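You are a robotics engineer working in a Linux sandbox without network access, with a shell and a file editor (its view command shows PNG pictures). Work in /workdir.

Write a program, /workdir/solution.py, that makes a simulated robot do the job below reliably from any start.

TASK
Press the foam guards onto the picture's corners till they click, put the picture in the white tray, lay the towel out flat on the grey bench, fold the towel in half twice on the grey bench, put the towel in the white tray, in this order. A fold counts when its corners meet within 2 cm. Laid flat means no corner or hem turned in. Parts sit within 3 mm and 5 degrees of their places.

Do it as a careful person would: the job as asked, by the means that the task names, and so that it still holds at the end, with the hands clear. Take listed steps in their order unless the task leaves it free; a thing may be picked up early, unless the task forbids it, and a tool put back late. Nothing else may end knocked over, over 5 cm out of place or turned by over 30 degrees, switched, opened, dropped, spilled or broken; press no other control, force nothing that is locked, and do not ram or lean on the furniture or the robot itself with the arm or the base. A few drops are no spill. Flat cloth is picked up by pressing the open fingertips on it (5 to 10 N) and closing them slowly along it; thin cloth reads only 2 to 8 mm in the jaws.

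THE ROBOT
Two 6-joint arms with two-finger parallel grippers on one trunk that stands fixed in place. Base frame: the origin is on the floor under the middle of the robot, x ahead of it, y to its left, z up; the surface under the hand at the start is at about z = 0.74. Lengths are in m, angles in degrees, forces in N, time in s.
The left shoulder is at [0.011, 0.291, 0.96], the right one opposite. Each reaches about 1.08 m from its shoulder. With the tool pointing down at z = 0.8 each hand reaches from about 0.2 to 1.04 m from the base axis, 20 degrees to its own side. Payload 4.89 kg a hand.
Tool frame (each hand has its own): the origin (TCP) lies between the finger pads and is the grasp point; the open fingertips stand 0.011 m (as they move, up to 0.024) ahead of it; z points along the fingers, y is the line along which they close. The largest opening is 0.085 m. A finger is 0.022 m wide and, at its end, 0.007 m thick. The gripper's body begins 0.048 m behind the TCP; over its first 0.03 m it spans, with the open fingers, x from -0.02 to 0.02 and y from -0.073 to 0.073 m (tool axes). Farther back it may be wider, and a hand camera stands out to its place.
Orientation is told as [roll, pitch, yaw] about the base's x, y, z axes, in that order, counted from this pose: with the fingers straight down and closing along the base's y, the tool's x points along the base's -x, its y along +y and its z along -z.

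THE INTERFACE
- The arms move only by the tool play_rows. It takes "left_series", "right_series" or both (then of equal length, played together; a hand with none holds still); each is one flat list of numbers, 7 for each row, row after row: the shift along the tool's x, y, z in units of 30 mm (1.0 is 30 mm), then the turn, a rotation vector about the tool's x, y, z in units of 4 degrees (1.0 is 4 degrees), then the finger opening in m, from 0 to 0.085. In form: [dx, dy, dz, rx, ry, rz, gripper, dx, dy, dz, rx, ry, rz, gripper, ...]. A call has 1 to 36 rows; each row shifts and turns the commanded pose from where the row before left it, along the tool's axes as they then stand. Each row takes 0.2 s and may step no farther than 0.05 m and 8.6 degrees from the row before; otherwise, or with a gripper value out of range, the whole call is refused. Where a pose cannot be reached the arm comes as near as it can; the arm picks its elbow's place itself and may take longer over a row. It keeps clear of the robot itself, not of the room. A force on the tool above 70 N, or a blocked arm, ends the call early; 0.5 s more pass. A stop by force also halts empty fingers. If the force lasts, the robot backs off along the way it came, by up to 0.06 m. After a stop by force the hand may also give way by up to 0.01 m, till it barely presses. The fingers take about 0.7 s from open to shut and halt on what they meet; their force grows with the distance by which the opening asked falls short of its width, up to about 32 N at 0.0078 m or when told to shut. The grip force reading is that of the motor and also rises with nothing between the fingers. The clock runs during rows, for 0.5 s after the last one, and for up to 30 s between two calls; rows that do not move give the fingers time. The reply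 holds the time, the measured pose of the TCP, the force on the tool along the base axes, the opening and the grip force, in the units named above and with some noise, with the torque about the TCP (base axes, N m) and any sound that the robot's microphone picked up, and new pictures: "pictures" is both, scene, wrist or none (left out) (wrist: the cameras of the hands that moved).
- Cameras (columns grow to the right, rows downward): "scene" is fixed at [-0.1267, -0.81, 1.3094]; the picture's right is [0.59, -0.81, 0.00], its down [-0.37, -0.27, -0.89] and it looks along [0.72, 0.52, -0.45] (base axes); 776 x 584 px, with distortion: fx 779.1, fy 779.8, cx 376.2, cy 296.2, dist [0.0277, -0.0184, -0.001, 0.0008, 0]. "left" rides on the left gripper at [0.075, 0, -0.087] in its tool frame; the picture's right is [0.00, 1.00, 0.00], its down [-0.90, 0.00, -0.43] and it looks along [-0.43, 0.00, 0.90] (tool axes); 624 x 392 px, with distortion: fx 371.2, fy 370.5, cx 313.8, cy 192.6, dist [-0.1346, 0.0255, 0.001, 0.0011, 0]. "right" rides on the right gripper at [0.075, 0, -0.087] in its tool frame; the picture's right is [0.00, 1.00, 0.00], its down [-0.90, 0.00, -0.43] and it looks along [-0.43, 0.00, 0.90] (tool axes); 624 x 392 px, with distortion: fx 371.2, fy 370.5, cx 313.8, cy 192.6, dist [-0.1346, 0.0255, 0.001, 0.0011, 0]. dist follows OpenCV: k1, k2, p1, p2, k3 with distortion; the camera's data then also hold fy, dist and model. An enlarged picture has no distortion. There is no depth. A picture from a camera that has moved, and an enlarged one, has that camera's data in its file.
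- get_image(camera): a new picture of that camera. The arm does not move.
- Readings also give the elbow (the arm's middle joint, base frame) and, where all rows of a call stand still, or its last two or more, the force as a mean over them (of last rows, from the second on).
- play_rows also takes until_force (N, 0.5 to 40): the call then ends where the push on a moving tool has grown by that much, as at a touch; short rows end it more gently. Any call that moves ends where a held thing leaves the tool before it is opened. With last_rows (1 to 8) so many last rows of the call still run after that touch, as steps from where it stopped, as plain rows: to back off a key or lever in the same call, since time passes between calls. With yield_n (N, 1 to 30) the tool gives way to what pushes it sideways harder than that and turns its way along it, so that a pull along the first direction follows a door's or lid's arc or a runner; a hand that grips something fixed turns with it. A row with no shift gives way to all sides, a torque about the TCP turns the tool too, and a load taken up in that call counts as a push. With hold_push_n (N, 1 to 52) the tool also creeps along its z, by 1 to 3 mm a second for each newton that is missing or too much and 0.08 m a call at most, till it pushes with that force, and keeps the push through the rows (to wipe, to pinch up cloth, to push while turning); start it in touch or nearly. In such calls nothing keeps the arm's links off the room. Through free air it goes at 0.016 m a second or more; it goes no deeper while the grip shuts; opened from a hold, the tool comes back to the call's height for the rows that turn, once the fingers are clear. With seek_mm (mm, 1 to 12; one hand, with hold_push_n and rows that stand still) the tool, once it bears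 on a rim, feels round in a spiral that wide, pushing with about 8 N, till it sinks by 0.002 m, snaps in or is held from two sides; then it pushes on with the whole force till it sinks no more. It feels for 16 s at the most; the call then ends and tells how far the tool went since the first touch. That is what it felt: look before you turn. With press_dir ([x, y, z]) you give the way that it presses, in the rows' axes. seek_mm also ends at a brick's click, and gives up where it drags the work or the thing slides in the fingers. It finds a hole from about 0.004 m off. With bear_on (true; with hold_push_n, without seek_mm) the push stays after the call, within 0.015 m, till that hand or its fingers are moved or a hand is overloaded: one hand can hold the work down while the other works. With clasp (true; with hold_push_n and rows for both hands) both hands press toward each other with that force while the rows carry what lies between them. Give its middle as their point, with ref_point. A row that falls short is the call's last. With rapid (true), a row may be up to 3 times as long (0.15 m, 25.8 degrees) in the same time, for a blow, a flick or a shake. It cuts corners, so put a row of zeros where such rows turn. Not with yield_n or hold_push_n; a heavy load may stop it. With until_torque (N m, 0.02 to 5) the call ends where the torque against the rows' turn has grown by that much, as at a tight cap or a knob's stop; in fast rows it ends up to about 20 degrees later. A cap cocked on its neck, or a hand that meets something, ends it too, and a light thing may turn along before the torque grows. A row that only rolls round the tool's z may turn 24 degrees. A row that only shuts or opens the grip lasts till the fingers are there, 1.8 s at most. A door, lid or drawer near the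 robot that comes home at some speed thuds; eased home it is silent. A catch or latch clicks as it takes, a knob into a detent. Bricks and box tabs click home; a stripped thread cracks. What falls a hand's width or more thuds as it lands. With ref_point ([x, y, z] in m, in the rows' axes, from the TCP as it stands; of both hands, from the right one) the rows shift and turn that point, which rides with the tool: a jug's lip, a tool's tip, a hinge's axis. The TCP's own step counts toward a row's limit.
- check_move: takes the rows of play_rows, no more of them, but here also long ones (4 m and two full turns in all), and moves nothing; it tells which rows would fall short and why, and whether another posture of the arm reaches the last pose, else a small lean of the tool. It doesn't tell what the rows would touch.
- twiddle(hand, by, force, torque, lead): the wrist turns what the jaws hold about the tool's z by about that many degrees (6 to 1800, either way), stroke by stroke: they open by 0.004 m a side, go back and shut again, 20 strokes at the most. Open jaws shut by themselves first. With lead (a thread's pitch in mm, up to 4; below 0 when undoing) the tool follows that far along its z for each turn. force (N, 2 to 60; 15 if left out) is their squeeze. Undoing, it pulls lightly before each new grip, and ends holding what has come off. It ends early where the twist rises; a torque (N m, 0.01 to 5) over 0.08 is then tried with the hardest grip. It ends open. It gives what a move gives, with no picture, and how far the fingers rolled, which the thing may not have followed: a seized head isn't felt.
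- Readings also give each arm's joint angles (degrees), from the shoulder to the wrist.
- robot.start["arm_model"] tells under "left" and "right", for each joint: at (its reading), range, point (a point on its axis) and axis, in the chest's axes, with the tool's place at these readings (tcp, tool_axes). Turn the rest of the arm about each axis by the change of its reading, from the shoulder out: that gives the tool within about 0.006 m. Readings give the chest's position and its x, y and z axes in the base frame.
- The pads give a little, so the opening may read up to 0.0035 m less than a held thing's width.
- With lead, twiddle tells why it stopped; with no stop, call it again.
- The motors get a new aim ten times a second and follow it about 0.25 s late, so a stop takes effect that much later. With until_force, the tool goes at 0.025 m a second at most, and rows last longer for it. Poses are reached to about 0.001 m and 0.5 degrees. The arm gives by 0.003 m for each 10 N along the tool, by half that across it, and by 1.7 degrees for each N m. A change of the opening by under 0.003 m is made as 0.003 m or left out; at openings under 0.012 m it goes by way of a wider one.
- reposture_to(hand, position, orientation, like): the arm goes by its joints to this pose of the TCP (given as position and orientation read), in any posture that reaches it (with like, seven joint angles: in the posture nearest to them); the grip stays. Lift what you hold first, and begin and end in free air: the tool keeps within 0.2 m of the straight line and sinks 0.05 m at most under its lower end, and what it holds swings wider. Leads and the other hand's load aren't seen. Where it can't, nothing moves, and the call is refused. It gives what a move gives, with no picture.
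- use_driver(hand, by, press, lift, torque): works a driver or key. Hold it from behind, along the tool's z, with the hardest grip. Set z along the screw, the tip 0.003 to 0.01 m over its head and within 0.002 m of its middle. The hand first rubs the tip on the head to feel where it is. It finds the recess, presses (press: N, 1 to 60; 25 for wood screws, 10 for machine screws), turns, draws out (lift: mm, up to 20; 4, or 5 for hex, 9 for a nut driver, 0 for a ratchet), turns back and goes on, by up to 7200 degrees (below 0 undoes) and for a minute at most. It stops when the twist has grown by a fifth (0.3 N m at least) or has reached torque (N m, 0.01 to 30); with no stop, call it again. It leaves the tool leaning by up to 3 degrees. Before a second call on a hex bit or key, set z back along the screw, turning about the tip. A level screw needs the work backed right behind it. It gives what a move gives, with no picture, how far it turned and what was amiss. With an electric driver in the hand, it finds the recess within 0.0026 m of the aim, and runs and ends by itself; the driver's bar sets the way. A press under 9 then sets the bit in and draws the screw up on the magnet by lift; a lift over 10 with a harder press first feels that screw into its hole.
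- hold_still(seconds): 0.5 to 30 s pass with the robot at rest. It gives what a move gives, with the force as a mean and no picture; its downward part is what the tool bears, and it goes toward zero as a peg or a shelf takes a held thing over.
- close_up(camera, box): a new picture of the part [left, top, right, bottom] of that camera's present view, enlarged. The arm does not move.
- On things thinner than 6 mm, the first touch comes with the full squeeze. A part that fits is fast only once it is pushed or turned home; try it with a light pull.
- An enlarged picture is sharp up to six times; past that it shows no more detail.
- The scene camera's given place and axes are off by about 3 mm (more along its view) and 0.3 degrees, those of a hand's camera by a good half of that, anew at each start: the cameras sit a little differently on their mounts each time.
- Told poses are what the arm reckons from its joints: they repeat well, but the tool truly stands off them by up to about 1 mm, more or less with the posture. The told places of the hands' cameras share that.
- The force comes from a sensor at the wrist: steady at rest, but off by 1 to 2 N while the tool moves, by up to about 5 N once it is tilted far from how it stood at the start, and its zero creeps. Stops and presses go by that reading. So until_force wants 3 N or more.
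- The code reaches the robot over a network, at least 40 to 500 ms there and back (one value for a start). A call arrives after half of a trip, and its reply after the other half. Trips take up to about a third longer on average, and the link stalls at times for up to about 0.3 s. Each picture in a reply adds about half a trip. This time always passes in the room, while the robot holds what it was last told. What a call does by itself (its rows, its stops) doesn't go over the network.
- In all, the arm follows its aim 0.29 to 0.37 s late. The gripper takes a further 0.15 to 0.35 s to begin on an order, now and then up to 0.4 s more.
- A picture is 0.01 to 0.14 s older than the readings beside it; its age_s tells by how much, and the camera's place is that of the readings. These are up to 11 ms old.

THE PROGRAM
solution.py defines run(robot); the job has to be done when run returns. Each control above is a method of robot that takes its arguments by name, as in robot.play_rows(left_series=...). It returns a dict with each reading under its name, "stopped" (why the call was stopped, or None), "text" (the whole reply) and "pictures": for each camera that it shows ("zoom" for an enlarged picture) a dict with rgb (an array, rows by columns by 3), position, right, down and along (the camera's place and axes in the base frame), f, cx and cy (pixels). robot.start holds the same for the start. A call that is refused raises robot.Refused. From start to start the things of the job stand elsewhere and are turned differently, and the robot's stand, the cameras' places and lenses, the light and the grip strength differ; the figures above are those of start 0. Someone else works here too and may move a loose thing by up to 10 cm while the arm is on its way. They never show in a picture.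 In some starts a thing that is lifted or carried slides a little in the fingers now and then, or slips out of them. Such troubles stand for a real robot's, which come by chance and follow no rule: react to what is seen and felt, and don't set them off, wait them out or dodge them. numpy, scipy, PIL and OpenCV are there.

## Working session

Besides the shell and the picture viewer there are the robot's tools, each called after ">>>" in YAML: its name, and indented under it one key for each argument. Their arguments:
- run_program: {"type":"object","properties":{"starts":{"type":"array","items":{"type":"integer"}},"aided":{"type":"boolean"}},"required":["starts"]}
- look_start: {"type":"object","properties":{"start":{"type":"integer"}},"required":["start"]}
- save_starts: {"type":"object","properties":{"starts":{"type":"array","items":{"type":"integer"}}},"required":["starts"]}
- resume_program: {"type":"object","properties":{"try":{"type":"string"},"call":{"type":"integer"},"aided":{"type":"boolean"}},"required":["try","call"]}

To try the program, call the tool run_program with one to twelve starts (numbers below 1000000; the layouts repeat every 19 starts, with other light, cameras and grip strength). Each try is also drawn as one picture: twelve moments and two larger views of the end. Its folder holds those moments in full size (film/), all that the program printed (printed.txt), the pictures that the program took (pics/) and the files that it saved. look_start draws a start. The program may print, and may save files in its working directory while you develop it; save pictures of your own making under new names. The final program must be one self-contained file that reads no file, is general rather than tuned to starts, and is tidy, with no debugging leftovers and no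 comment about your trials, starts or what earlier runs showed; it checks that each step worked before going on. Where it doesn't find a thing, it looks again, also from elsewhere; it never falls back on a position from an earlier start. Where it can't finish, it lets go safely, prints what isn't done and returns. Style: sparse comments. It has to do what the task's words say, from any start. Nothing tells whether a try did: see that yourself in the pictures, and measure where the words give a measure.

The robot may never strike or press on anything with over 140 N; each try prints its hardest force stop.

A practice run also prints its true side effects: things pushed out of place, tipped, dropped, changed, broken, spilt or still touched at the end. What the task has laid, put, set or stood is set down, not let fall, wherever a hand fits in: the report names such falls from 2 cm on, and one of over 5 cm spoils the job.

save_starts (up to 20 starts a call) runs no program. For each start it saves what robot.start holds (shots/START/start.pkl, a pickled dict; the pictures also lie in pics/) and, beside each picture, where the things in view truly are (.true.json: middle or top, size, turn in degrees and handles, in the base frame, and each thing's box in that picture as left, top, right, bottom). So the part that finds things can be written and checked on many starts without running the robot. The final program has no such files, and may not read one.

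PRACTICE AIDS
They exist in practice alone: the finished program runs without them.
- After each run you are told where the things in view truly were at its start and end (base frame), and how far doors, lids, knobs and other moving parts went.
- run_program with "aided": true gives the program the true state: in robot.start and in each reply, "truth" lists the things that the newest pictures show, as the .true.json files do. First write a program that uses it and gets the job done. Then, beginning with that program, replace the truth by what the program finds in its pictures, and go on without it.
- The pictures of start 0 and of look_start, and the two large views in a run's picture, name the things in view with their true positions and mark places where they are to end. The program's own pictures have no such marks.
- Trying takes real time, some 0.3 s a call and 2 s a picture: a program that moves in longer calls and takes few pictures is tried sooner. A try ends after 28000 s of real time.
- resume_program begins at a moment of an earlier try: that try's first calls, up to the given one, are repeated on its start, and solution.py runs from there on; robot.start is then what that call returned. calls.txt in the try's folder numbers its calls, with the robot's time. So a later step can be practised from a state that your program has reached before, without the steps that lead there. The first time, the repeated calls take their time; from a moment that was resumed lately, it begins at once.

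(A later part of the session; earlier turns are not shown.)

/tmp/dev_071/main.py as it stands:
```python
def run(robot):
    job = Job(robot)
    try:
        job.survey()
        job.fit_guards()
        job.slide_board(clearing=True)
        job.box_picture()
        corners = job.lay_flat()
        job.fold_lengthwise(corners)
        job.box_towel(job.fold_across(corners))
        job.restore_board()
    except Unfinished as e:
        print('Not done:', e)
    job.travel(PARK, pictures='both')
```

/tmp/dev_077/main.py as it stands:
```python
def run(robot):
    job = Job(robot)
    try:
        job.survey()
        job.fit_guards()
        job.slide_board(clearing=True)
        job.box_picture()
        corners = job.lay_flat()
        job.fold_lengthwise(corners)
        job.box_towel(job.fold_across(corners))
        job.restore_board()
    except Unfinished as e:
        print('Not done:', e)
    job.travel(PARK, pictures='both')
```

```bash
cd /workdir && cat dev/rigid.py
```

```text
class Unfinished(Exception):
    pass


def seat(frame, k):
    """The pose of a guard on the frame's corner k."""
    corner = -(oblong(*FRAME_SIZE) - oblong(0.037, 0.037))[k]
    return np.array([*place(frame, corner)[:2], frame[2] + 90 * k])


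def beyond(pose, size, P):
    """How far points lie outside an oblong thing."""
    return (np.abs(local(pose, P)) - np.array(size) / 2).max(-1)


def bar_grips(frame):
    """Tool poses over the middles of the frame's long bars."""
    return [(place(frame, (0, side * (FRAME_SIZE[1] - BAR) / 2), 0.8), down(frame[2] + flip)) for side in (1, -1) for flip in (0, 180)]


class Packer(Scout):
    """The steps with the board, the guards and the picture."""

    def overlook(self, x, slant, spread=0.0):
        self.travel({h: eye(np.array([x, (0.285 + spread) * SIDE[h] - 0.135, BENCH]), 0.54, 0, slant) for h in HANDS}, pictures='wrist')
        return [self.view(h) for h in HANDS]

    def survey(self):
        """Finds the bench's front edge first, since the shelf over the bench limits the later views."""
        views = []
        for x, spread in ((0.36, 0), (0.4, 0.12)):
            views += self.overlook(x, -2, spread)
            front = find_front(views)
            if front is not None:
                break
        else:
            raise Unfinished('the bench was not found')
        self.front = front
        for depth, slant, spread in ((0.42, 18, 0), (0.25, 8, 0.12), (0.5, 26, 0.2)):
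            views += self.overlook(front + depth, slant, spread)
            self.tray = find_tray(views, (0.6, -0.45), (0.4, 0.45))
            self.frame = find_frame(views, (0.6, 0.05), (0.4, 0.5))
            self.board = None if self.frame is None else find_board(views, self.frame, 0.3, front)
            self.towel = Cloth(views, (0.6, -0.1), (0.45, 0.45), BENCH + 0.01)
            if self.tray is not None and self.board is not None and self.towel.found:
                self.plan_lane()
                log('survey', len(views), 'front %.3f' % front, fact(self, 'grey bench'), miss(self, 'white tray', self.tray), miss(self, 'picture', self.frame), miss(self, 'picture board', self.board))  #D
                return
        raise Unfinished('the board, the picture, the towel and the tray were not all found')

    def ground(self, p):
        """The height of what lies under p."""
        if beyond(self.tray, TRAY_SIZE, p) < 0:
            return TRAY_FLOOR
        return BOARD_TOP if beyond(self.board, BOARD_SIZE, p) < 0 else BENCH

    def locate_frame(self, h, aside=0.0, rounds=3):
        """Looks at the picture from above, or from that far toward the board's middle; looks again if it has moved."""
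        foot, yaw = self.ground(self.frame), lean_and_yaw(self.rot[h])[1]
        spot = at(self.frame, foot) + aside * unit(at(self.board - self.frame, 0))
        for rise, half, yaw in ((0.3, 0.14, yaw + wrap(self.frame[2] - yaw, 180)), (0.45, 0.3, 0), (0.5, 0.45, 90 * SIDE[h])):
            view = self.look(h, spot, rise, yaw)
            frame = find_frame([view], self.frame, half, foot)
            if frame is not None:
                frame[2] = self.frame[2] + wrap(frame[2] - self.frame[2], 180)
                shifted, self.frame = apart(frame, self.frame) > 0.025, frame
                if shifted and foot == TRAY_FLOOR:
                    self.locate_tray()
                elif shifted:
                    self.locate_board(self.board)
                return self.locate_frame(h, aside, rounds - 1) if rounds and (shifted or self.ground(frame) != foot) else view
        raise Unfinished('the picture was not found')

    def grip_frame(self, h, grip):
        """Takes the frame by a long bar; grip is an index into bar_grips."""
        (p, R), foot = bar_grips(self.frame)[grip], self.ground(self.frame)
        self.travel({h: (at(p, foot + 0.11), R, 0.034)}, pictures='wrist')
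        frame, agree = fit_frame([self.view(h)], self.frame, foot)
        log('bar agree %.2f' % agree, miss(self, 'picture', frame))  #D
        if agree < 0.4:
            return False
        self.frame = frame
        p, R = bar_grips(frame)[grip]
        self.move(h, (at(p, foot + 0.085), R))
        self.move(h, (at(p, BENCH + 0.021),), until_force=4)
        self.move(h, (self.pos[h] + 0.002 * UP,), (None, None, 0.0))
        log('bar', self.gap(h), mm([[self.pos[h][2] - foot, 0]]))  #D
        if abs(self.gap(h) - BAR) < 0.004:
            return True
        self.move(h, (None, None, 0.034), (at(p, foot + 0.11),))
        return False

    def plan_lane(self):
        """Chooses the strip of bench for the towel: beside the tray and in reach of both hands."""
        self.near = max(0.40, self.front + 0.035)
        tray_side = place(self.tray, oblong(*TRAY_SIZE))[:, 1].max()
        self.lane = max(tray_side + 0.228, 0.595 - math.sqrt(max(0.885 ** 2 - (self.near + 0.155) ** 2, 0)))

    def board_shift(self, clearing):
        """The slide of the board that brings the guards' work, or else the picture, in easy reach, and may free the lane."""
        def cost(shift):
            work = [apart(p + shift, BASE['left']) for p in place(self.board, oblong(0.133, 0.25))]
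            far = min(apart(p + shift, BASE['right']) for p, _ in bar_grips(self.frame)) if clearing else max(work)
            overhang = self.front + 0.09 - self.board[0] - shift[0]
            return abs(shift[0]) + np.maximum((far - 0.87, (0.325 - min(work)) * (not clearing), overhang), 0) @ (10, 5, 20)

        self.plan_lane()
        aside = max(0, self.lane + 0.20 - place(self.board, oblong(*BOARD_SIZE))[:, 1].min()) * clearing
        return min((aside * Y + dx * X for dx in np.arange(-20, 21) / 100), key=cost)

    def slide_board(self, clearing):
        """Slides the board by the picture, which sits between its stops."""
        h = 'left'
        for _ in range(5):
            shift = self.board_shift(clearing)
            if np.linalg.norm(shift) < 0.015 or self.ground(self.frame) != BOARD_TOP:
                return
            grips = bar_grips(self.frame)
            grip = min(range(4), key=lambda k: apart(grips[k][0], self.board) + 1e-4 * abs(wrap(lean_and_yaw(grips[k][1])[1]))
                       - 20 * min(self.ease(h, grips[k], (grips[k][0] + shift, grips[k][1])), 0))
            if self.grip_frame(h, grip):
                self.home = self.board if self.home is None else self.home
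                start = self.pos[h].copy()
                self.move(h, (start + shift[1] * Y - 0.001 * UP,), (start + shift - 0.001 * UP,), step=0.013)
                moved = at(self.pos[h] - start, 0)
                self.frame, self.board = self.frame + moved, self.board + moved
                self.move(h, (None, None, 0.034), (at(self.pos[h], 0.86),))
            self.locate_board(self.board)
            self.locate_frame(h)
            log('pulled', shift.round(3), 'lane %.3f %.3f' % (self.near, self.lane), miss(self, 'picture board', self.board), miss(self, 'picture', self.frame))  #D
        raise Unfinished('the board could not be slid out of the way')

    def locate_board(self, near):
        views = []
        for rise, yaw, half in ((0.42, 0, 0.3), (0.45, 60, 0.3), (0.5, -50, 0.45)):
            views.append(self.look('left', at(near, BOARD_TOP), rise, yaw))
            board = find_board(views, near, half, self.front)
            if board is not None and apart(board, near) > 0.05 and len(views) == 1:
                near = board
            elif board is not None:
                board[2] = self.board[2] + wrap(board[2] - self.board[2], 180)
                self.board = board
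                return views
        raise Unfinished('the board was not found')

    def loose_guards(self, view):
        """Looks for guards that are on no corner yet; gives each with the height of its top and the view that shows it."""
        spot = at(2 * self.board - self.frame, BOARD_TOP)
        for rise, yaw in ((0, 0), (0.3, None), (0.4, 0), (0.4, 90), (0.5, -60)):
            if rise:
                view = self.look('left', spot if yaw is None else at(self.board, BOARD_TOP), rise, yaw)
            for top in GUARD_TOPS[:3 if rise else 1]:
                guards = [(guard, top, view) for guard in find_guards([view], spot, 0.14 + rise / 2, top)
                          if all(apart(guard, seat(self.frame, k)) > 0.025 for k in self.clicked)]
                if guards:
                    return guards
        raise Unfinished('no loose guard was found')

    def fit_guards(self):
        """Each guard goes on the corner that matches its place among the four."""
        h = 'left'
        self.uncover()
        self.slide_board(clearing=False)
        guards = self.loose_guards(self.locate_frame(h, 0.04))
        self.calibrate(h, [guard for guard, _, _ in guards], guards[0][1])
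        for _ in range(10):
            guards, plans = self.loose_guards(self.locate_frame(h, 0.04)), []
            log('frame', miss(self, 'picture', self.frame), 'loose', len(guards))  #D
            for n, side in itertools.product(range(len(guards)), (0, 1)):
                strays = {k: apart(guards[n][0], self.stock(k)) for k in {0, 1, 2, 3} - self.clicked}
                corners = sorted(strays, key=strays.get)
                start, end = (self.guard_grip(pose, side) for pose in (guards[n][0], seat(self.frame, corners[0])))
                wound = abs(last_joint(h, *start)) > 170
                way = self.path([{h: start}] * (not wound) + [{h: end}], 0.03)[h]
                cost = len(way) - 20000 * min(self.ease(h, *way[1:]) - 0.008, 0) + 100 * (strays[corners[0]] > 0.025) + 150 * wound
                plans.append((cost, n, side, corners, wound))
            _, n, side, corners, wound = min(plans)
            if wound:
                self.turn_guard(*guards[n], 1 - side)
                continue
            over = self.take_guard(*guards[n], side)
            k = None if over is None else self.set_guard(corners, side, over)
            if k is not None and self.press_guard(k):
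                self.clicked.add(k)
            if len(self.clicked) == 4:
                return
        raise Unfinished('not all guards clicked on')

    def stock(self, k):
        """The place on the board's free half that matches corner k."""
        return 2 * self.board - self.frame + 0.8 * (seat(self.frame, k) - self.frame)

    @staticmethod
    def guard_grip(pose, side, z=0.8):
        """The tool pose across a guard's full width, with the camera on its inner side."""
        return place(pose, np.roll((-0.007, 0), side), z), down(pose[2] + 180 + 90 * side)

    def take_guard(self, guard, top, overview, side):
        """Grips a loose guard; gives how far the TCP then stands over its top."""
        h, sight = 'left', at(guard, top) - overview.c
        self.travel({h: (*self.guard_grip(guard, side, max(top, GUARD_TOPS[0]) + 0.065), 0.062)}, height=0.84, pictures='wrist')
        view, fits = self.view(h), []
        for z in GUARD_TOPS:
            guess = at(overview.c + sight * (z - overview.c[2]) / sight[2], guard[2])
            pose, agree = fit_guard([view], guess, z, (0.007, 0.005, 0.003, 0.0015))
            fits.append((agree - 40 * apart(pose, guess), z, pose))
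        agree, top, guard = max(fits, key=lambda fit: fit[0])
        log('guard', [round(f[0], 2) for f in fits], miss(self, 'corner guard', guard, 360))  #D
        if agree < 0.4:
            return None
        p, R = self.guard_grip(guard, side, top + GUARD_GRIP)
        self.move(h, (p + 0.017 * UP, R))
        self.move(h, (p,), until_force=5)
        if not self.cut:
            self.move(h, *[(None, None, opening) for opening in (0.054, 0.05, 0.046, 0.042, 0.038, 0.038)])
            log(' grip', self.gap(h), self.last[h + '_finger_force'], self.force(h), inhand(self, side), 'over %.1f' % (1000 * (self.measured(h)[0][2] - top - GUARD_GRIP)))  #D
            if not self.cut and self.holds_guard():
                return self.measured(h)[0][2] - top
        self.move(h, (None, None, 0.07), (p + 0.06 * UP,))
        return None

    def put_guard(self, pose, side, over):
        h, (p, R) = 'left', self.guard_grip(pose, side, 0.819)
        self.move(h, (at(self.pos[h], 0.819),), (p, R), step=0.03)
        if self.cut:
            self.move(h, (at(self.pos[h], 0.819),), (p, R), step=0.03)
        self.move(h, (at(p, self.ground(p) + GUARD_HEIGHT + over - 0.004),), until_force=4)
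        self.move(h, (None, None, 0.07), (), (at(p, 0.86),))

    def turn_guard(self, guard, top, overview, side):
        """Turns a guard on its spot, for when the grip that suits its corner is beyond the wrist's stop."""
        over = self.take_guard(guard, top, overview, side)
        if over is not None:
            self.put_guard(guard - math.copysign(40, last_joint('left', *self.guard_grip(guard, side))) * UP, side, over)

    def holds_guard(self):
        return 0.037 < self.gap('left') < 0.051 and self.squeeze('left') > 1.5

    def see_held(self, side, over):
        """The pose of the held guard, which the grip may squash, how far the TCP stands over its top, and how well the picture agrees."""
        view, (p, R) = self.view('left'), self.measured('left')
        held = at(p + 0.007 * R[:, 0], lean_and_yaw(R)[1] - 180 - 90 * side)

        def fit(over):
            return fit_guard([view], held, p[2] - over, (0.007, 0.005, 0.003, 0.0015), np.roll((1, min(self.gap('left') / 0.048, 1)), side))

        depths = over + np.arange(-0.009, 0.0121, 0.0015)
        agrees = np.array([fit(depth)[1] for depth in depths])
        over = np.average(depths, weights=np.maximum(agrees - agrees.max() + 0.15, 0)) - GUARD_BEVEL
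        return fit(over + GUARD_BEVEL / 2)[0], over, agrees.max()

    def set_guard(self, corners, side, over):
        """Carries the held guard low to the first of the corners that takes it and starts it on; gives that corner."""
        h, foot = 'left', self.ground(self.frame)
        level = foot + FRAME_HEIGHT + GUARD_HEIGHT
        for k in corners:
            p, R = self.guard_grip(seat(self.frame, k), side, level + over + 0.004)
            self.move(h, (at(self.pos[h], 0.819),), (at(p, 0.819), R), (p,), (), (), (), step=0.03, pictures='wrist')
            for attempt in range(5):
                if self.squeeze(h) < 1.5:
                    self.move(h, (None, None, OPEN), (at(self.pos[h], 0.86),))
                    return None
                squashed = self.gap(h) < 0.045
                held, seen_over, agree = self.see_held(side, over)
                frame, fits = fit_frame([self.view(h)], self.frame, foot)
                log(' over', k, self.gap(h), 'agree %.2f %.2f' % (agree, fits), 'over %.1f seen %.1f' % (1000 * (over - GUARD_GRIP), 1000 * (seen_over - GUARD_GRIP)), inhand(self, side), miss(self, 'corner guard', held, 360), 'seat', seatmiss(self.frame, k), seatmiss(frame, k))  #D
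                if agree < 0.55 or fits < 0.3 or apart(frame, self.frame) > 0.008 or squashed and attempt:
                    break
                over = over if squashed else seen_over
                goal, rest = seat(frame if attempt % 2 else self.frame, k), level + over
                spin = turn(UP, wrap(goal[2] - held[2]))
                p, R = at(goal, rest + 0.003) + spin @ at(self.pos[h] - held, 0), spin @ self.rot[h]
                self.move(h, (p, R), (), pictures='wrist' if squashed else 'none')
                if squashed:
                    continue
                self.heard = ''
                self.move(h, (at(p, rest - 0.0085),), step=0.003, until_force=6)
                sunk = rest - self.pos[h][2]
                log(' in %.1f' % (1000 * sunk), self.force(h), truemiss(k, self.frame))  #D
                if -0.005 < sunk < 0.007:
                    self.move(h, (), (), (), hold_push_n=15, seek_mm=4)
                    log(' seek %.1f' % (1000 * (rest - self.measured(h)[0][2])), self.force(h), truemiss(k, self.frame))  #D
                if self.measured(h)[0][2] < rest - 0.005:
                    self.move(h, (None, None, 0.06), (at(self.pos[h], rest + 0.03),))
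                    return k
                self.move(h, (at(p, level + over + 0.004),), (), pictures='wrist')
            if not squashed:
                break
        self.put_guard(at(self.stock(k), seat(self.frame, k)[2]), side, over)
        return None

    def press_guard(self, k):
        """Presses a started guard home with shut fingers."""
        h, home = 'left', self.ground(self.frame) + FRAME_HEIGHT + GUARD_CAP + tip_lead(0)
        for spot in ((-0.005, -0.005), (0.006, -0.009), (-0.009, 0.006)):
            p = place(seat(self.frame, k), spot, home)
            self.move(h, (None, None, 0.0), (p + 0.03 * UP,), (p + 0.013 * UP,))
            self.move(h, (p - 0.004 * UP,), step=0.004, until_force=5)
            if self.pos[h][2] > home - 0.003:
                self.go({h: (), 'rows': 6}, hold_push_n=35)
            level = self.measured(h)[0][2] - home
            log(' press %.1f' % (1000 * level), 'snap' in self.heard, self.force(h))  #D
            self.move(h, (p + 0.03 * UP,))
            if 'snap' in self.heard and abs(level) < 0.003:
                return True
            if level > 0.0075:
                break
        return False

    def watch_tray(self):
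        """Checks with the left camera that the tray is still where it was."""
        self.travel({'left': eye(at(self.tray, TRAY_RIM), 0.4, -90, 45)}, pictures='wrist')
        tray = find_tray([self.view('left')], self.tray, 0.3)
        log('watch', None if tray is None else miss(self, 'white tray', tray))  #D
        if tray is not None and apart(tray, self.tray) > 0.015:
            self.tray = at(tray, self.tray[2] + wrap(tray[2] - self.tray[2], 180))

    def locate_tray(self):
        views = []
        for rise, yaw in ((0.42, 0), (0.45, 70), (0.5, -50)):
            views.append(self.look('right', at(self.tray, TRAY_RIM), rise, yaw))
            tray = find_tray(views, self.tray, 0.33)
            if tray is not None:
                self.tray = at(tray, self.tray[2] + wrap(tray[2] - self.tray[2], 180))
                return views
        raise Unfinished('the tray was not found')

    def slide_tray(self, goal):
        """Slides the tray by the middle of a long wall."""
        h = 'right'

        def wall(pose, side, flip):
            return place(pose, (side * (TRAY_SIZE[0] / 2 - 0.001), 0), TRAY_RIM + 0.003), down(pose[2] + flip)

        self.tray_home = self.tray if self.tray_home is None else self.tray_home
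        for _ in range(4):
            goal = at(goal, self.tray[2] + wrap(goal[2] - self.tray[2], 180))
            if apart(self.tray, goal) < 0.008 and abs(goal[2] - self.tray[2]) < 6:
                return
            grip = max(itertools.product((1, -1), (90, -90)), key=lambda grip: min(
                self.ease(h, wall(self.tray, *grip), wall(goal, *grip)), 0.01) - 0.001 * wall(self.tray, *grip)[0][1] - 1e-6 * abs(wrap(self.tray[2] + grip[1])))
            p, R = wall(self.tray, *grip)
            self.travel({h: (p + 0.035 * UP, R, 0.03)})
            self.move(h, (p,), until_force=5)
            if not self.cut:
                self.move(h, (None, None, 0.0))
                log('wall', self.gap(h), self.force(h))  #D
                if 0.0005 < self.gap(h) < 0.01:
                    self.move(h, wall(goal, *grip), step=0.012)
                    log('slid', self.force(h))  #D
                    self.tray = goal
            self.move(h, (None, None, 0.03), (), (at(self.pos[h], 0.87),))
            self.locate_tray()
            log('tray', mm(self.tray - goal), miss(self, 'white tray', self.tray))  #D
        raise Unfinished('the tray could not be slid')

    def restore_tray(self):
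        if self.tray_home is not None:
            self.slide_tray(self.tray_home)

    def in_tray(self, ahead, left):
        """A pose in the tray, turned along its length."""
        axis = at(self.tray, wrap(self.tray[2] + 90, 180))
        return at(place(axis, (ahead, left)), axis[2])

    def berth(self, grip, left=-0.031):
        """The picture's pose by the tray's far right corner, with the gripped bar toward the middle."""
        return self.in_tray(0.025, left) + 180 * (grip > 1) * UP

    def box_picture(self):
        """Sets the picture down in the tray and slides it aside, so that the towel's corners will lie free."""
        h = 'right'
        self.locate_tray()
        self.locate_frame(h)
        for attempt in range(5):
            def cost(grip):
                start, end = bar_grips(self.frame)[grip], bar_grips(self.berth(grip))[grip]
                rolls = last_joint(h, *start), last_joint(h, *end)
                ease = min(self.ease(h, start, end, (start[0] + 0.06 * UP, start[1])), abs(beyond(self.tray, TRAY_SIZE, start[0])) - 0.03)
                return abs(rolls[1] - rolls[0]) + abs(rolls[0]) / 4 - 20000 * min(ease - 0.01, 0)

            grip = sorted(range(4), key=cost)[attempt == 3]
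            if self.grip_frame(h, grip):
                self.carry_picture(h, grip)
            view = self.locate_frame(h)
            log('boxed', miss(self, 'picture', self.frame), fact(self, 'picture'), mm(local(self.in_tray(0, 0), self.frame)))  #D
            inside = beyond(self.tray, TRAY_SIZE, place(self.frame, oblong(*FRAME_SIZE))).max() < 0
            if inside and (attempt > 1 or apart(self.frame, self.berth(grip)) < 0.015 and abs(wrap(self.frame[2] - self.berth(grip)[2], 180)) < 10):
                return self.check_guards(h, view)
            self.locate_tray()
        raise Unfinished('the picture is not in the tray')

    def carry_picture(self, h, grip):
        """Brings the gripped picture to its berth and lets go; stops where it slips out."""
        high, low = TRAY_RIM + 0.045 + FRAME_GRIP, TRAY_FLOOR + FRAME_GRIP
        p, R = bar_grips(self.berth(grip, -0.01))[grip]
        self.move(h, (at(self.pos[h], high),), (at(p, high), R), step=0.03)
        log('carried', self.gap(h), self.force(h), fact(self, 'picture'))  #D
        if self.gap(h) > 0.01:
            self.watch_tray()
            p, R = bar_grips(self.berth(grip, -0.01))[grip]
            self.move(h, (at(p, high), R), step=0.03)
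        if self.gap(h) > 0.01:
            self.move(h, (at(p, low - 0.006),), until_force=5)
            if 0.003 < self.pos[h][2] - low < 0.04:
                self.move(h, (at(p, low),), until_force=12)
            log('set down %.1f' % (1000 * (self.pos[h][2] - low)), self.force(h))  #D
            if self.pos[h][2] < low + 0.012:
                self.move(h, (at(bar_grips(self.berth(grip))[grip][0], self.pos[h][2] + 0.001),), step=0.01)
        self.frame = at(self.pos[h] - (FRAME_SIZE[1] - BAR) / 2 * self.rot[h][:, 1] * (1, -1, -1, 1)[grip], lean_and_yaw(self.rot[h])[1] - 180 * (grip % 2))
        self.move(h, (None, None, 0.034), (), (at(self.pos[h], max(self.pos[h][2], 0.86)),))

    def check_guards(self, h, view):
        """Sees that the guards still sit on the boxed picture, and calibrates the hand's camera by them."""
        top, seats = TRAY_FLOOR + FRAME_HEIGHT + GUARD_CAP, [seat(self.frame, k) for k in range(4)]
        fits = [fit_guard([view], pose, top, (0.008, 0.005, 0.003, 0.0015)) for pose in seats]
        log('seats', [(round(agree, 2), round(1000 * apart(pose, goal), 1)) for (pose, agree), goal in zip(fits, seats)])  #D
        if any(agree < 0.35 or apart(pose, goal) > 0.007 for (pose, agree), goal in zip(fits, seats)):
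            print('Not done: a guard does not seem to sit on its corner')
        self.calibrate(h, seats, top)

    def board_push(self, start, shift, swing=0.0):
        """The margin and the first and last tool pose of a push on the edge of the board at start, along one of its axes."""
        yaw, end, plans = bearing(shift), start + shift, []
        back = np.abs(local((0, 0, start[2]), unit(shift))) @ BOARD_SIZE / 2 + 0.011
        rim = place(end, oblong(*BOARD_SIZE) * np.array([1, 0.5, 0])[:, None, None])
        for flip, lean in itertools.product((0, 180), (0, 25)):
            first, last = [(at(pose, BENCH + 0.005 + lean / 6000) - (back + gap + lean / 8000) * heading(a) - tip_lead(OPEN) * R[:, 2], R)
                           for pose, gap, a in ((start, 0.018, yaw), (end, 0, yaw + swing)) for R in [tilt(down(a + flip), -heading(a), lean)]]
            margin = min(0.01, self.ease('left', first, last, (first[0] + 0.1 * UP, first[1])), min(first[0][0], last[0][0]) - 0.25,
                         end[0] - min(self.front + 0.07, start[0]), beyond(self.tray, TRAY_SIZE, rim).min() - 0.02, self.front + 0.62 - rim[..., 0].max())
            plans.append((margin - 1e-6 * abs(wrap(yaw + flip)) - 1e-4 * lean, first, last))
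        return max(plans, key=lambda plan: plan[0])

    def restore_board(self):
        """Pushes the board back to its place with both fingertips on an edge, in steps along its own axes."""
        h = 'left'
        for _ in range(10):
            if self.home is None:
                return
            self.locate_board(self.board)
            off, twist = local(self.board, self.home), wrap(self.home[2] - self.board[2], 180)
            log('restore', (off * 1000).round(), round(twist, 1), miss(self, 'picture board', self.board))  #D
            if np.linalg.norm(off) < 0.015 and abs(twist) < 8:
                return
            legs = [math.copysign(max(abs(d), 0.004), d) * heading(self.board[2] + 90 * axis) for axis, d in enumerate(off) if abs(d) > 0.008 or abs(twist) >= 8]
            plans = []
            for stairs, order in itertools.product((1, 2, 3), (1, -1)):
                shifts = np.array(legs[::order] * stairs) / stairs
                margins = [self.board_push(self.board + done - shift, shift)[0] for done, shift in zip(np.cumsum(shifts, 0), shifts)]
                plans.append((min(margins) + 5 * min(margins[0], 0) - 0.001 * stairs + 0.001 * np.linalg.norm(shifts[0]), shifts[0]))
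            shift = max(plans, key=lambda plan: plan[0])[1]
            margin, first, last = self.board_push(self.board, shift, np.clip(twist, -15, 15))
            if margin < -0.02:
                break
            way = unit(shift)
            self.travel({h: (first[0] + 0.025 * UP, first[1], OPEN)}, height=0.84)
            self.move(h, (first[0],), until_force=5)
            if not self.cut:
                self.move(h, (first[0] + 0.018 * way,), last, step=0.016)
                self.board = self.board + shift
            self.move(h, (self.pos[h] - 0.008 * way,), (at(self.pos[h], 0.86) - 0.008 * way,))
        raise Unfinished('the board is not back in its place')
```

```bash
cd /workdir && cat dev/soft.py dev/main.py
```

```text
TIP = 0.0235
NEST = (-0.01, 0.026)
SETTING = ((0, 0.86, 25, 0.0), (0, 0.795, 25, 0.0), (0.006, 0.776, 25, 0.0))
LEAVING = ((0.022, 0.778, 25, 0.045), (0.032, 0.794, 25, 0.045), (0.045, 0.86, 25, 0.045))


def tip_at(p, R, grip=None):
    """The tool pose that puts the shut fingertips at p."""
    return np.asarray(p, float) - TIP * R[:, 2], R, grip


def astride(pose, flips, holds, wider, z, lean, grip):
    """Both hands' poses at the folded towel's long sides, their fingertips at the holds or that much wider."""
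    left = heading(pose[2] + 90)
    return {h: tip_at(place(pose, hold, z) + SIDE[h] * wider * left, tilt(down(pose[2] + flip), -SIDE[h] * left, lean), grip)
            for h, flip, hold in zip(HANDS, flips, holds)}


def hidden_corner(guess, outline, upper, *outward):
    """A lower layer's corner: on the outline where it shows beyond the upper one, else at the guess but no farther out."""
    return outline + sum(n * min((guess - outline) @ n, 0) for n in outward if (outline - upper) @ n < 0.004)


P = dict(dl=0.048, dr=0.04, xl=0.042, xr=0.15, lean=12, push=8)


class Job(Packer):
    """Adds the steps with the towel."""

    def __init__(self, robot):
        super().__init__(robot)
        self.home, self.tray_home, self.clicked = None, None, set()
        absorb(robot.start)  #D

    def tip(self, h):
        return self.pos[h] + TIP * self.rot[h][:, 2]

    def see_towel(self, z=BENCH + 0.005, views=()):
        """Looks until the towel's whole outline has been in sight."""
        views, spot = list(views), self.towel.centre
        elsewhere = iter([(0.55, self.lane), (0.75, self.lane), (0.6, self.lane - 0.25), (0.6, self.lane + 0.2)])
        for n in range(6):
            if n or not views:
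                views.append(self.look('right', at(spot, z), 0.42, 0))
            towel = Cloth(views, (0.6, self.lane), 0.46, z)
            spot = towel.hidden if towel.found else next(elsewhere, None)
            if spot is None or towel.found and n >= 3:
                break
        if not towel.found:
            raise Unfinished('the towel was not found')
        self.towel = towel
        return towel

    def see_lane(self, x, z=BENCH + 0.005):
        """Looks down on the lane with both cameras."""
        self.travel({h: (np.array([x, self.lane + 0.14 * SIDE[h], 1.0]), down(-90 * SIDE[h]), OPEN) for h in HANDS}, pictures='wrist')
        return self.see_towel(z, [self.view(h) for h in HANDS])

    def pinch(self, spots, opening=0.04, top=0.775):
        """Presses the open fingertips on the cloth and shuts them slowly; tells if every hand holds some."""
        self.travel(PARK | {h: tip_at(at(p, top + 0.045), R, opening) for h, (p, R) in spots.items()})
        self.go({h: tip_at(at(p, top), R) for h, (p, R) in spots.items()})
        for h, (p, R) in spots.items():
            self.move(h, tip_at(at(p, BENCH - 0.005), R), until_force=4)
        self.go(*[{h: (None, None, w) for h in spots} for w in (*np.arange(opening - 0.006, 0.011, -0.006), 0.0)], hold_push_n=7)
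        self.go({h: (self.pos[h] + 0.03 * UP,) for h in spots})
        log('pinch', [(self.gap(h), mm(own()[np.linalg.norm(own() - self.tip(h), axis=1).argmin()] - self.tip(h)), int(np.linalg.norm(own() - self.tip(h), axis=1).argmin())) for h in spots])  #D
        return all(self.gap(h) > 0.0015 for h in spots)

    def let_go(self, hands, opening=0.04):
        """Lowers held cloth until it touches, and opens."""
        self.go({h: tip_at(at(self.tip(h), BENCH + 0.02), self.rot[h]) for h in hands}, until_force=4)
        self.go({h: (None, None, opening) for h in hands} | {'rows': 3}, {h: (at(self.pos[h], 0.88),) for h in hands})

    def uncover(self):
        """Draws the towel off the board if it reaches the picture or the guards."""
        for _ in range(3):
            cloth = self.towel.chart.P[cv2.erode(self.towel.mask, disc(0.008, self.towel.chart.res)) > 0]
            inside = -beyond(self.board, BOARD_SIZE, cloth)
            over, free = cloth[inside > -0.008], cloth[inside < -0.045]
            if np.sum(inside > 0.004) < 20 or not len(free):
                return
            spot = free[np.argmin(np.linalg.norm(free - over.mean(0), axis=1))]
            way = unit(at(spot - over.mean(0), 0))
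            log('uncover', len(over), spot.round(3), way.round(2), mm(own()))  #D
            if self.pinch({'left': (spot, down(wrap(bearing(way), 180)))}):
                reach = np.max((spot - over) @ way) - 0.02
                self.move('left', tip_at(at(spot + 0.3 * reach * way, 0.84), self.rot['left']), tip_at(at(spot + reach * way, 0.82), self.rot['left']), step=0.02)
            self.let_go(['left'])
            self.see_towel(BENCH + 0.01)
            log('uncovered', mm(own()), towel_fact())  #D

    def abreast(self, x, z, width, lean=0, grip=None, **pace):
        """Both hands' fingertips side by side over the lane."""
        return {h: tip_at((x, self.lane + SIDE[h] * width / 2, z), tilt(down(0), X, lean), grip) for h in HANDS} | pace

    def edge_grips(self, towel, tried):
        """The two pinches to lift the towel by, and whether its body will hang on the hands' far side."""
        plans = []
        for (cost, first, second), beyond_hands in itertools.product(towel.edges(), (True, False)):
            half = [min((bearing(tip.behind) - bearing(tip.ahead)) % 360 / 2, 28) for tip in (first, second)]
            pinches = [(first.point + 0.027 * turn(UP, half[0]) @ first.ahead, first.ahead),
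                       (second.point + 0.027 * turn(UP, -half[1]) @ second.behind, second.behind)]
            spots = {h: (p, down(bearing(along) + 90 * SIDE[h])) for h, (p, along) in zip(HANDS, pinches[::1 if beyond_hands else -1])}
            swing = abs(wrap(bearing(spots['left'][0] - spots['right'][0]) - 90))
            cost += sum(weight for pair, weight in tried if all(apart(p, q) < 0.045 for (p, _), q in zip(pinches, pair)))
            if swing < 125:
                plans.append((cost + swing / 1000 + 0.03 * (not beyond_hands), spots, beyond_hands, [p for p, _ in pinches]))
        for _, spots, beyond_hands, pair in sorted(plans, key=lambda plan: plan[0]):
            if self.can_pinch(spots):
                tried.append([pair, 0.12])
                log('edge %.2f' % _, beyond_hands, mm(pair), [round(lean_and_yaw(R)[1]) for _, R in spots.values()], 'of', len(plans), 'best %.2f' % min(p[0] for p in plans))  #D
                return spots, beyond_hands
        return None, None

    def can_pinch(self, spots):
        """Whether the fingers clear the tray and the arms have room from there to the middle of the lane."""
        way = {}
        for h, (p, R) in spots.items():
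            yaw = lean_and_yaw(R)[1]
            if beyond(self.tray, TRAY_SIZE, place((*p[:2], yaw), oblong(0.044, 0.11))).min() < 0 or p[0] < self.front:
                return False
            end = self.abreast(self.shelf_free, 1.0, 0.18)[h][0]
            way[h] = [tip_at(at(p, 0.745), R)] + [(at(p, 0.97) * (1 - t) + end * t, down(yaw * (1 - t))) for t in np.linspace(0, 1, 9)]
        return self.room(way) >= -0.005

    @property
    def shelf_free(self):
        """How far out upright hands can be held high."""
        return min(0.6, self.front + SHELF_SETBACK - 0.09)

    def drape(self, toward):
        """Lifts the towel by an edge, draws the edge taut and lays the towel toward the robot or away from it."""
        both, x = self.abreast, self.shelf_free
        self.go({h: (at(self.pos[h], 0.95),) for h in HANDS}, both(x, 1.0, 0.18), both(x, 1.165, 0.18))
        self.go(both(x, 1.165, 0.35), until_force=3)
        width = self.pos['left'][1] - self.pos['right'][1] - 0.003
        log('taut %.3f' % width, [self.gap(h) for h in HANDS])  #D
        if toward:
            swing = [both(x + 0.18, 1.16, width, 55, step=0.03), both(0.92, 1.16, width, 68, step=0.03), both(0.92, 1.16, width, 68, rows=4)]
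            x, short = self.near + 0.01, 0.06
        else:
            swing = [both(self.near - 0.08, 1.165, width, step=0.025), both(self.near - 0.08, 1.165, width, rows=4)]
            x, short = self.near + 0.39, -0.06
        self.go(*swing, both(x + short, 0.79, width, step=0.025), both(x, 0.75, width, step=0.02))
        wide = max(0.33, width + 0.02)
        self.go(both(x, 0.75, width + 0.02, 0, 0.03, rows=3), both(x, 0.746, min(width + 0.04, wide)), both(x, 0.746, wide, step=0.01), both(x, 0.83, wide))

    def lay_flat(self):
        towel, tried = self.see_towel(BENCH + 0.008), []
        for _ in range(14):
            spots, toward = self.edge_grips(towel, tried)
            if spots is None:
                raise Unfinished('the towel shows no two corners to take it by')
            if self.pinch(spots):
                tried[-1][1] = 0.3
                self.drape(toward)
            else:
                self.let_go(HANDS)
            towel = self.see_lane(self.near + 0.22)
            corners = towel.flat()
            if corners is not None and apart(corners.mean(0), (self.near + 0.2, self.lane)) < 0.08:
                return corners, towel.hems(corners)
        raise Unfinished('the towel does not lie flat')

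    def scoop(self, spots, depth, push, lean, layers):
        """Takes an edge: one finger pins the cloth that far in while the other pushes the edge up against it.
        A spot is a point on the edge, the way out across the edge and the upright tool's rotation."""
        wide, pinned = {h: (depth[h] + 0.011) / math.cos(math.radians(lean)) for h in spots}, 0.011 * (layers > 2)

        def pose(h, opening, rise):
            p, out, R = spots[h]
            sin = max(math.sin(math.radians(lean)), pinned / (opening + 0.007))
            R, inner = tilt(R, -out, math.degrees(math.asin(sin))), max(0.002 * layers, (opening + 0.007) * sin)
            return at(p - out * depth[h], BENCH + inner + rise) + (out * math.sqrt(1 - sin ** 2) - UP * sin) * opening / 2 - tip_lead(opening) * R[:, 2], R

        rise = max(0.004, LAYER * layers + 0.002 - max(0.002 * layers, (min(wide.values()) + 0.007) * math.sin(math.radians(lean))))
        self.travel({h: (*pose(h, wide[h], rise + 0.06), wide[h]) for h in spots})
        self.go({h: pose(h, wide[h], rise) for h in spots}, step=0.03)
        narrow = max(0.012, 0.004 * layers)
        count = int((max(wide.values()) - narrow) / 0.004) + 1
        steps = {h: [*np.linspace(wide[h], narrow, count), 0.003 * layers + 0.001] for h in spots}
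        self.go({h: () for h in spots} | {'rows': 6},
                *[{h: (*pose(h, steps[h][k], rise), steps[h][k + 1] if k < count - 1 else 0.0) for h in spots} for k in range(count + 1)],
                hold_push_n=push)
        log('scoop', [(self.gap(h), round(self.tip(h)[2], 4)) for h in spots])  #D
        return all(self.gap(h) > 0.001 for h in spots)

    def carry_over(self, goals, way, peak, end, lean, bite=lambda h: 0):
        """Arches the held edge over to the goals, less what bite tells at the top, and slips the fingers off it."""
        start, R, goals = {h: self.tip(h) for h in goals}, dict(self.rot), dict(goals)
        length = np.mean([apart(start[h], goals[h]) for h in goals])
        note('took', tips=[start[h] for h in HANDS], gaps=[self.gap(h) for h in HANDS])  #D

        def leg(t, z, **pace):
            return {h: tip_at(at(start[h] + (goals[h] - start[h]) * t, z), tilt(R[h], way, -lean * t)) for h in goals} | pace

        self.go(leg(0.03 / length, BENCH + 0.048), leg(0.38, BENCH + peak), leg(0.62, BENCH + peak - 0.005), step=0.022)
        mid = [self.gap(h) for h in HANDS]  #D
        goals = {h: goal - bite(h) * way for h, goal in goals.items()}
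        self.go(leg(1 - 0.025 / length, end + 0.03), leg(1, end, step=0.012), step=0.022)
        self.go({h: () for h in goals}, pictures='wrist')  #D
        note('held', tips=[self.tip(h) for h in HANDS], mid=mid, gaps=[self.gap(h) for h in HANDS])  #D
        self.go({h: (self.pos[h] + 0.006 * way, None, 0.03) for h in goals} | {'rows': 3},
                {h: (self.pos[h] + 0.035 * UP + 0.012 * way,) for h in goals} | {'step': 0.012},
                {h: (at(self.pos[h] + 0.012 * way, 0.9), R[h]) for h in goals})

    def fold_lengthwise(self, corners, hem, slack):
        """Folds the far hem onto the near one; gives the lower and upper corner on each side if they meet."""
        near_right, far_right, far_left, near_left = corners
        note('flat', corners=corners, ids=ids(corners), hem=hem)  #D
        edge, left = unit(far_left - far_right), unit(near_left - near_right)
        out, way = np.cross(edge, UP), np.cross(UP, left)
        spots = {h: (p - SIDE[h] * 0.02 * edge, out, down(bearing(out) - 90 * SIDE[h])) for h, p in zip(HANDS, (far_left, far_right))}
        self.scoop(spots, dict.fromkeys(HANDS, 0.037), 7, 2, 1)
        self.carry_over({'left': near_left - 0.018 * left - 0.029 * way, 'right': near_right + 0.028 * left - 0.029 * way}, way, 0.133, 0.755, 0)
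        towel = self.see_lane(self.near + 0.1, BENCH + 0.008)
        outline, pairs = towel.corners()[0], {}
        for h, k in zip(HANDS, (3, 0)):
            upper = towel.top_corner(outline[k], -way, SIDE[h] * left, hem, BENCH + 0.011)
            pairs[h] = upper if upper is None else (hidden_corner(corners[k] + 0.004 * way, outline[k], upper, way, SIDE[h] * left), upper)
            note('F1' + h, outline=outline, upper=upper, lower=None if upper is None else pairs[h][0])  #D
        log('FOLD1', mm(own()[KNOWN['ids'][1]] - own()[KNOWN['ids'][0]]), mm(own()[KNOWN['ids'][2]] - own()[KNOWN['ids'][3]]), 'seen', [p if p is None else mm(p[1] - p[0]) for p in pairs.values()])  #D
        if all(pair is not None and apart(*pair) < slack for pair in pairs.values()):
            return pairs

    def fold_across(self, pairs, hem, slack):
        """Folds the right side onto the left one; gives the towel's outline if all corners meet."""
        outline = self.towel.corners()[0]
        near_left, near_right = (np.mean(pairs[h], 0) for h in HANDS)
        way = unit(near_left - near_right)
        along = np.cross(way, UP)
        back = {'left': 0.178, 'right': 0.024}
        edge = unit(outline[1] - outline[0])
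        self.scoop({h: (outline[0] + edge * ((near_right - outline[0]) @ along + back[h]), -way, tilt(down(bearing(along)), -along * SIDE[h], 9)) for h in HANDS}, dict.fromkeys(HANDS, 0.033), 8, 9, 2)
        short = {'left': 0.026, 'right': 0.014}
        self.carry_over({h: near_left + along * (back[h] + 0.001) - short[h] * way for h in HANDS}, way, 0.098, 0.764, 39,
                        lambda h: 0.012 * ramp(self.gap(h), 0.0048, 0.006) * (h == 'right'))
        self.towel.centre = near_left + 0.1 * along - 0.07 * way
        towel = self.see_towel(BENCH + 0.012)
        outline = towel.corners()[0]
        upper = towel.top_corner(outline[3], along, way, hem, BENCH + 0.023)
        note('F2', outline=outline, upper=upper, near_left=near_left, near_right=near_right, area=towel.area)  #D
        log('FOLD2', *rel(bearing(along)), 'seen', upper if upper is None else mm(upper - pairs['left'][0]), towel_fact())  #D
        if upper is not None:
            stack = [pairs['left'][0] + 0.003 * way, pairs['left'][1], upper, upper + ((outline[3] - upper) @ way - 0.001) * way]
            log('  seen spread %.0f' % (1000 * max(apart(*pair) for pair in itertools.combinations(stack, 2))))  #D
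            if max(apart(*pair) for pair in itertools.combinations(stack, 2)) < slack:
                return outline

    def plan_carry(self, pose, holds):
        """The least slide of the tray after which both hands reach into it, and which way round each hand is held."""
        plans = []
        for flips in itertools.product((0, 180), repeat=2):
            def margin(pose, steps):
                legs = [astride(pose, flips, holds, *step) for step in steps]
                return self.room({h: [leg[h] for leg in legs] for h in HANDS})

            start = margin(pose, ((0.03, 0.745, 12, 0), (0, 0.745, 33, 0), SETTING[0]))
            for shift in np.arange(0, 0.3, 0.01):
                end = margin(self.in_tray(*NEST) + shift * Y, SETTING + LEAVING)
                plans.append((shift + 0.03 * (shift > 0) - 30 * min(start, end - 0.008, 0) + 1e-5 * sum(flips), shift, flips))
                if end >= 0.008:
                    break
        log('carry plan', min(plans))  #D
        return min(plans)[1:]

    def take_folded(self, outline, bottom):
        """Grips all four layers by the corners and across from them; bottom is the lowest layer's corner.
        Gives the pose that the holds are told in, the hands' flips and the holds."""
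        near_right, far_right, far_left, near_left = outline
        yaw = bearing(far_left + far_right - near_left - near_right)
        left = heading(yaw + 90)
        edges = {'left': near_left + (P['xl'] + (bottom - near_left) @ heading(yaw)) * unit(far_left - near_left), 'right': near_right + P['xr'] * unit(far_right - near_right)}
        depth = {'left': P['dl'] + np.clip((edges['left'] - bottom) @ left - 0.003, 0, 0.018), 'right': P['dr']}
        pose = at(place(at(edges['left'], yaw), (TOWEL_SIZE[1] / 4 - P['xl'], -depth['left'])), yaw)
        self.locate_tray()
        shift, flips = self.plan_carry(pose, [local(pose, edges[h] - SIDE[h] * depth[h] * left) for h in HANDS])
        if shift:
            self.slide_tray(self.tray + shift * Y)
        self.scoop({h: (edges[h], SIDE[h] * left, down(yaw + flip)) for h, flip in zip(HANDS, flips)}, depth, P['push'], P['lean'], 4)
        self.go({h: () for h in HANDS}, pictures='wrist')  #D
        note('gripped', tips=[self.tip(h) for h in HANDS], gaps=[self.gap(h) for h in HANDS], pose=pose, depth=depth['left'])  #D
        film(self, 'gripped', pose)  #D
        return pose, flips, [local(pose, self.tip(h)) for h in HANDS]

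    def box_towel(self, outline, bottom):
        """Carries the folded towel level between both hands and lays it on the picture, or back on the bench if a grip fails."""
        pose, flips, holds = self.take_folded(outline, bottom)
        goal = self.in_tray(*NEST)

        def legs(start, end):
            return [astride(start + t * (end - start), flips, holds, *SETTING[0]) for t in np.linspace(0, 1, 5)[1:]]

        self.go(astride(pose, flips, holds, 0, 0.77, 33, 0.0), astride(pose, flips, holds, *SETTING[0]), step=0.015)
        if min(map(self.gap, HANDS)) > 0.003:
            self.go(*legs(pose, goal), step=0.025)
        self.go({h: () for h in HANDS}, pictures='wrist')  #D
        note('over', gaps=[self.gap(h) for h in HANDS], goal=goal)  #D
        film(self, 'over', goal)  #D
        if min(map(self.gap, HANDS)) < 0.003 or self.cut:
            self.go({h: (at(self.pos[h], 1.05),) for h in HANDS}, astride(pose, flips, holds, 0, 1.03, 25, 0.0), step=0.03)
            goal = pose
        self.go(*[astride(goal, flips, holds, *step) for step in SETTING], {h: () for h in HANDS}, step=0.012)
        forces = [self.force(h) for h in HANDS]  #D
        film(self, 'set', goal)  #D
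        self.go(*[astride(goal, flips, holds, *step) | {'rows': 4} for step in LEAVING], step=0.012)
        film(self, 'left', goal)  #D
        self.travel({'left': (*PARK['left'], OPEN)})
        self.towel.centre = at(goal, BENCH)
        self.see_tray()  #D
        note('boxed', goal=goal, forces=forces, **P)  #D
        log('BOXED', *rel(goal[2]), 'c', mm(local(goal, own()[KNOWN['ids'][0]])), np.round(forces).tolist(), towel_fact())  #D

    def see_tray(self):
        """The towel if some of it lies in the tray."""
        towel = Cloth([self.look('right', at(self.tray, TRAY_RIM), 0.32, self.in_tray(0, 0)[2])], self.tray, 0.25, TRAY_RIM - 0.005)
        return towel if towel.found and beyond(self.tray, TRAY_SIZE, towel.outline).min() < -0.01 else None

    def lies_boxed(self, hem):
        """Whether the towel lies inside the tray, still folded."""
        towel = self.see_tray()
        if towel is None:
            return False
        corners = towel.corners()[0]
        along = unit(corners[1] + corners[2] - corners[0] - corners[3])
        upper = towel.top_corner(corners[3], along, np.cross(UP, along), hem, TRAY_RIM)
        log('in tray', 'area %.4f' % towel.area, 'out %.0f' % (1000 * beyond(self.tray, TRAY_SIZE, towel.outline).max()), upper if upper is None else mm((upper - corners[3]) @ turn(UP, bearing(along))))  #D
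        return 0.023 < towel.area < 0.038 and beyond(self.tray, TRAY_SIZE, towel.outline).max() < 0.008 and (upper is None or apart(upper, corners[3]) < 0.03)

    def unbox(self):
        """Draws the towel out of the tray onto the lane."""
        h, x = 'right', self.near + 0.12
        for inset in (0.04, 0.065, 0.09, 0.05, 0.08):
            towel = self.see_tray()
            if towel is None:
                return
            corner = towel.corners()[0][3]
            spot = corner + inset * unit(towel.centre - corner)
            if self.pinch({h: (spot, down(self.in_tray(0, 0)[2]))}, top=0.825):
                self.move(h, (at(self.pos[h], 1.0),), tip_at((x, self.lane - 0.1, 1.22), down(0)), tip_at((x, self.lane + 0.1, 1.22), down(0)),
                          tip_at((x, self.lane + 0.12, 1.05), down(0)), tip_at((x, self.lane - 0.1, 0.8), down(0)), step=0.03)
                self.let_go([h])
                self.towel.centre = np.array([x, self.lane, BENCH])
            else:
                self.move(h, (None, None, 0.04), (at(self.pos[h], 0.88),))
        if self.see_tray() is not None:
            raise Unfinished('the towel lies badly in the tray and could not be taken out again')

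    def pack_towel(self):
        """Lays the towel flat, folds it twice and boxes it; starts over when a step does not come out well."""
        for attempt in range(8):
            slack = min(0.018 + 0.001 * attempt, 0.022)
            corners, (near, far) = self.lay_flat()
            pairs = self.fold_lengthwise(corners, far, slack)
            outline = pairs and self.fold_across(pairs, near, slack)
            if outline is None:
                continue
            self.box_towel(outline, pairs['left'][0])
            self.restore_tray()
            if self.lies_boxed(near):
                return
            if attempt < 7:
                self.unbox()
        raise Unfinished('the towel is not neatly folded in the tray')

    def let_down(self):
        """Sets down whatever the hands still hold."""
        for h in HANDS:
            if self.squeeze(h) > 1.5 and self.gap(h) > 0.001:
                self.move(h, (at(self.pos[h], BENCH + 0.025),), until_force=4)
                self.move(h, (None, None, min(self.gap(h) + 0.025, OPEN)), (), (at(self.pos[h], 0.9),))
def run(robot):
    job = Job(robot)

    def attempt(*steps):
        for name, step in steps:
            try:
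                step()
            except (Unfinished, robot.Refused, ValueError, IndexError, np.linalg.LinAlgError) as trouble:
                import traceback; log('FAIL', name, traceback.format_exc()[-500:])  #D
                print(f'Not done: {name}, and what follows it ({trouble})')
                return job.let_down()

    attempt(('finding the things', job.survey),
            ('pressing the guards on', job.fit_guards),
            ('making room for the towel', lambda: job.slide_board(clearing=True)),
            ('putting the picture in the tray', job.box_picture),
            ('folding the towel and putting it in the tray', job.pack_towel))
    attempt(('putting the tray back', job.restore_tray))
    attempt(('putting the board back', job.restore_board))
    job.travel(PARK, pictures='both')
```

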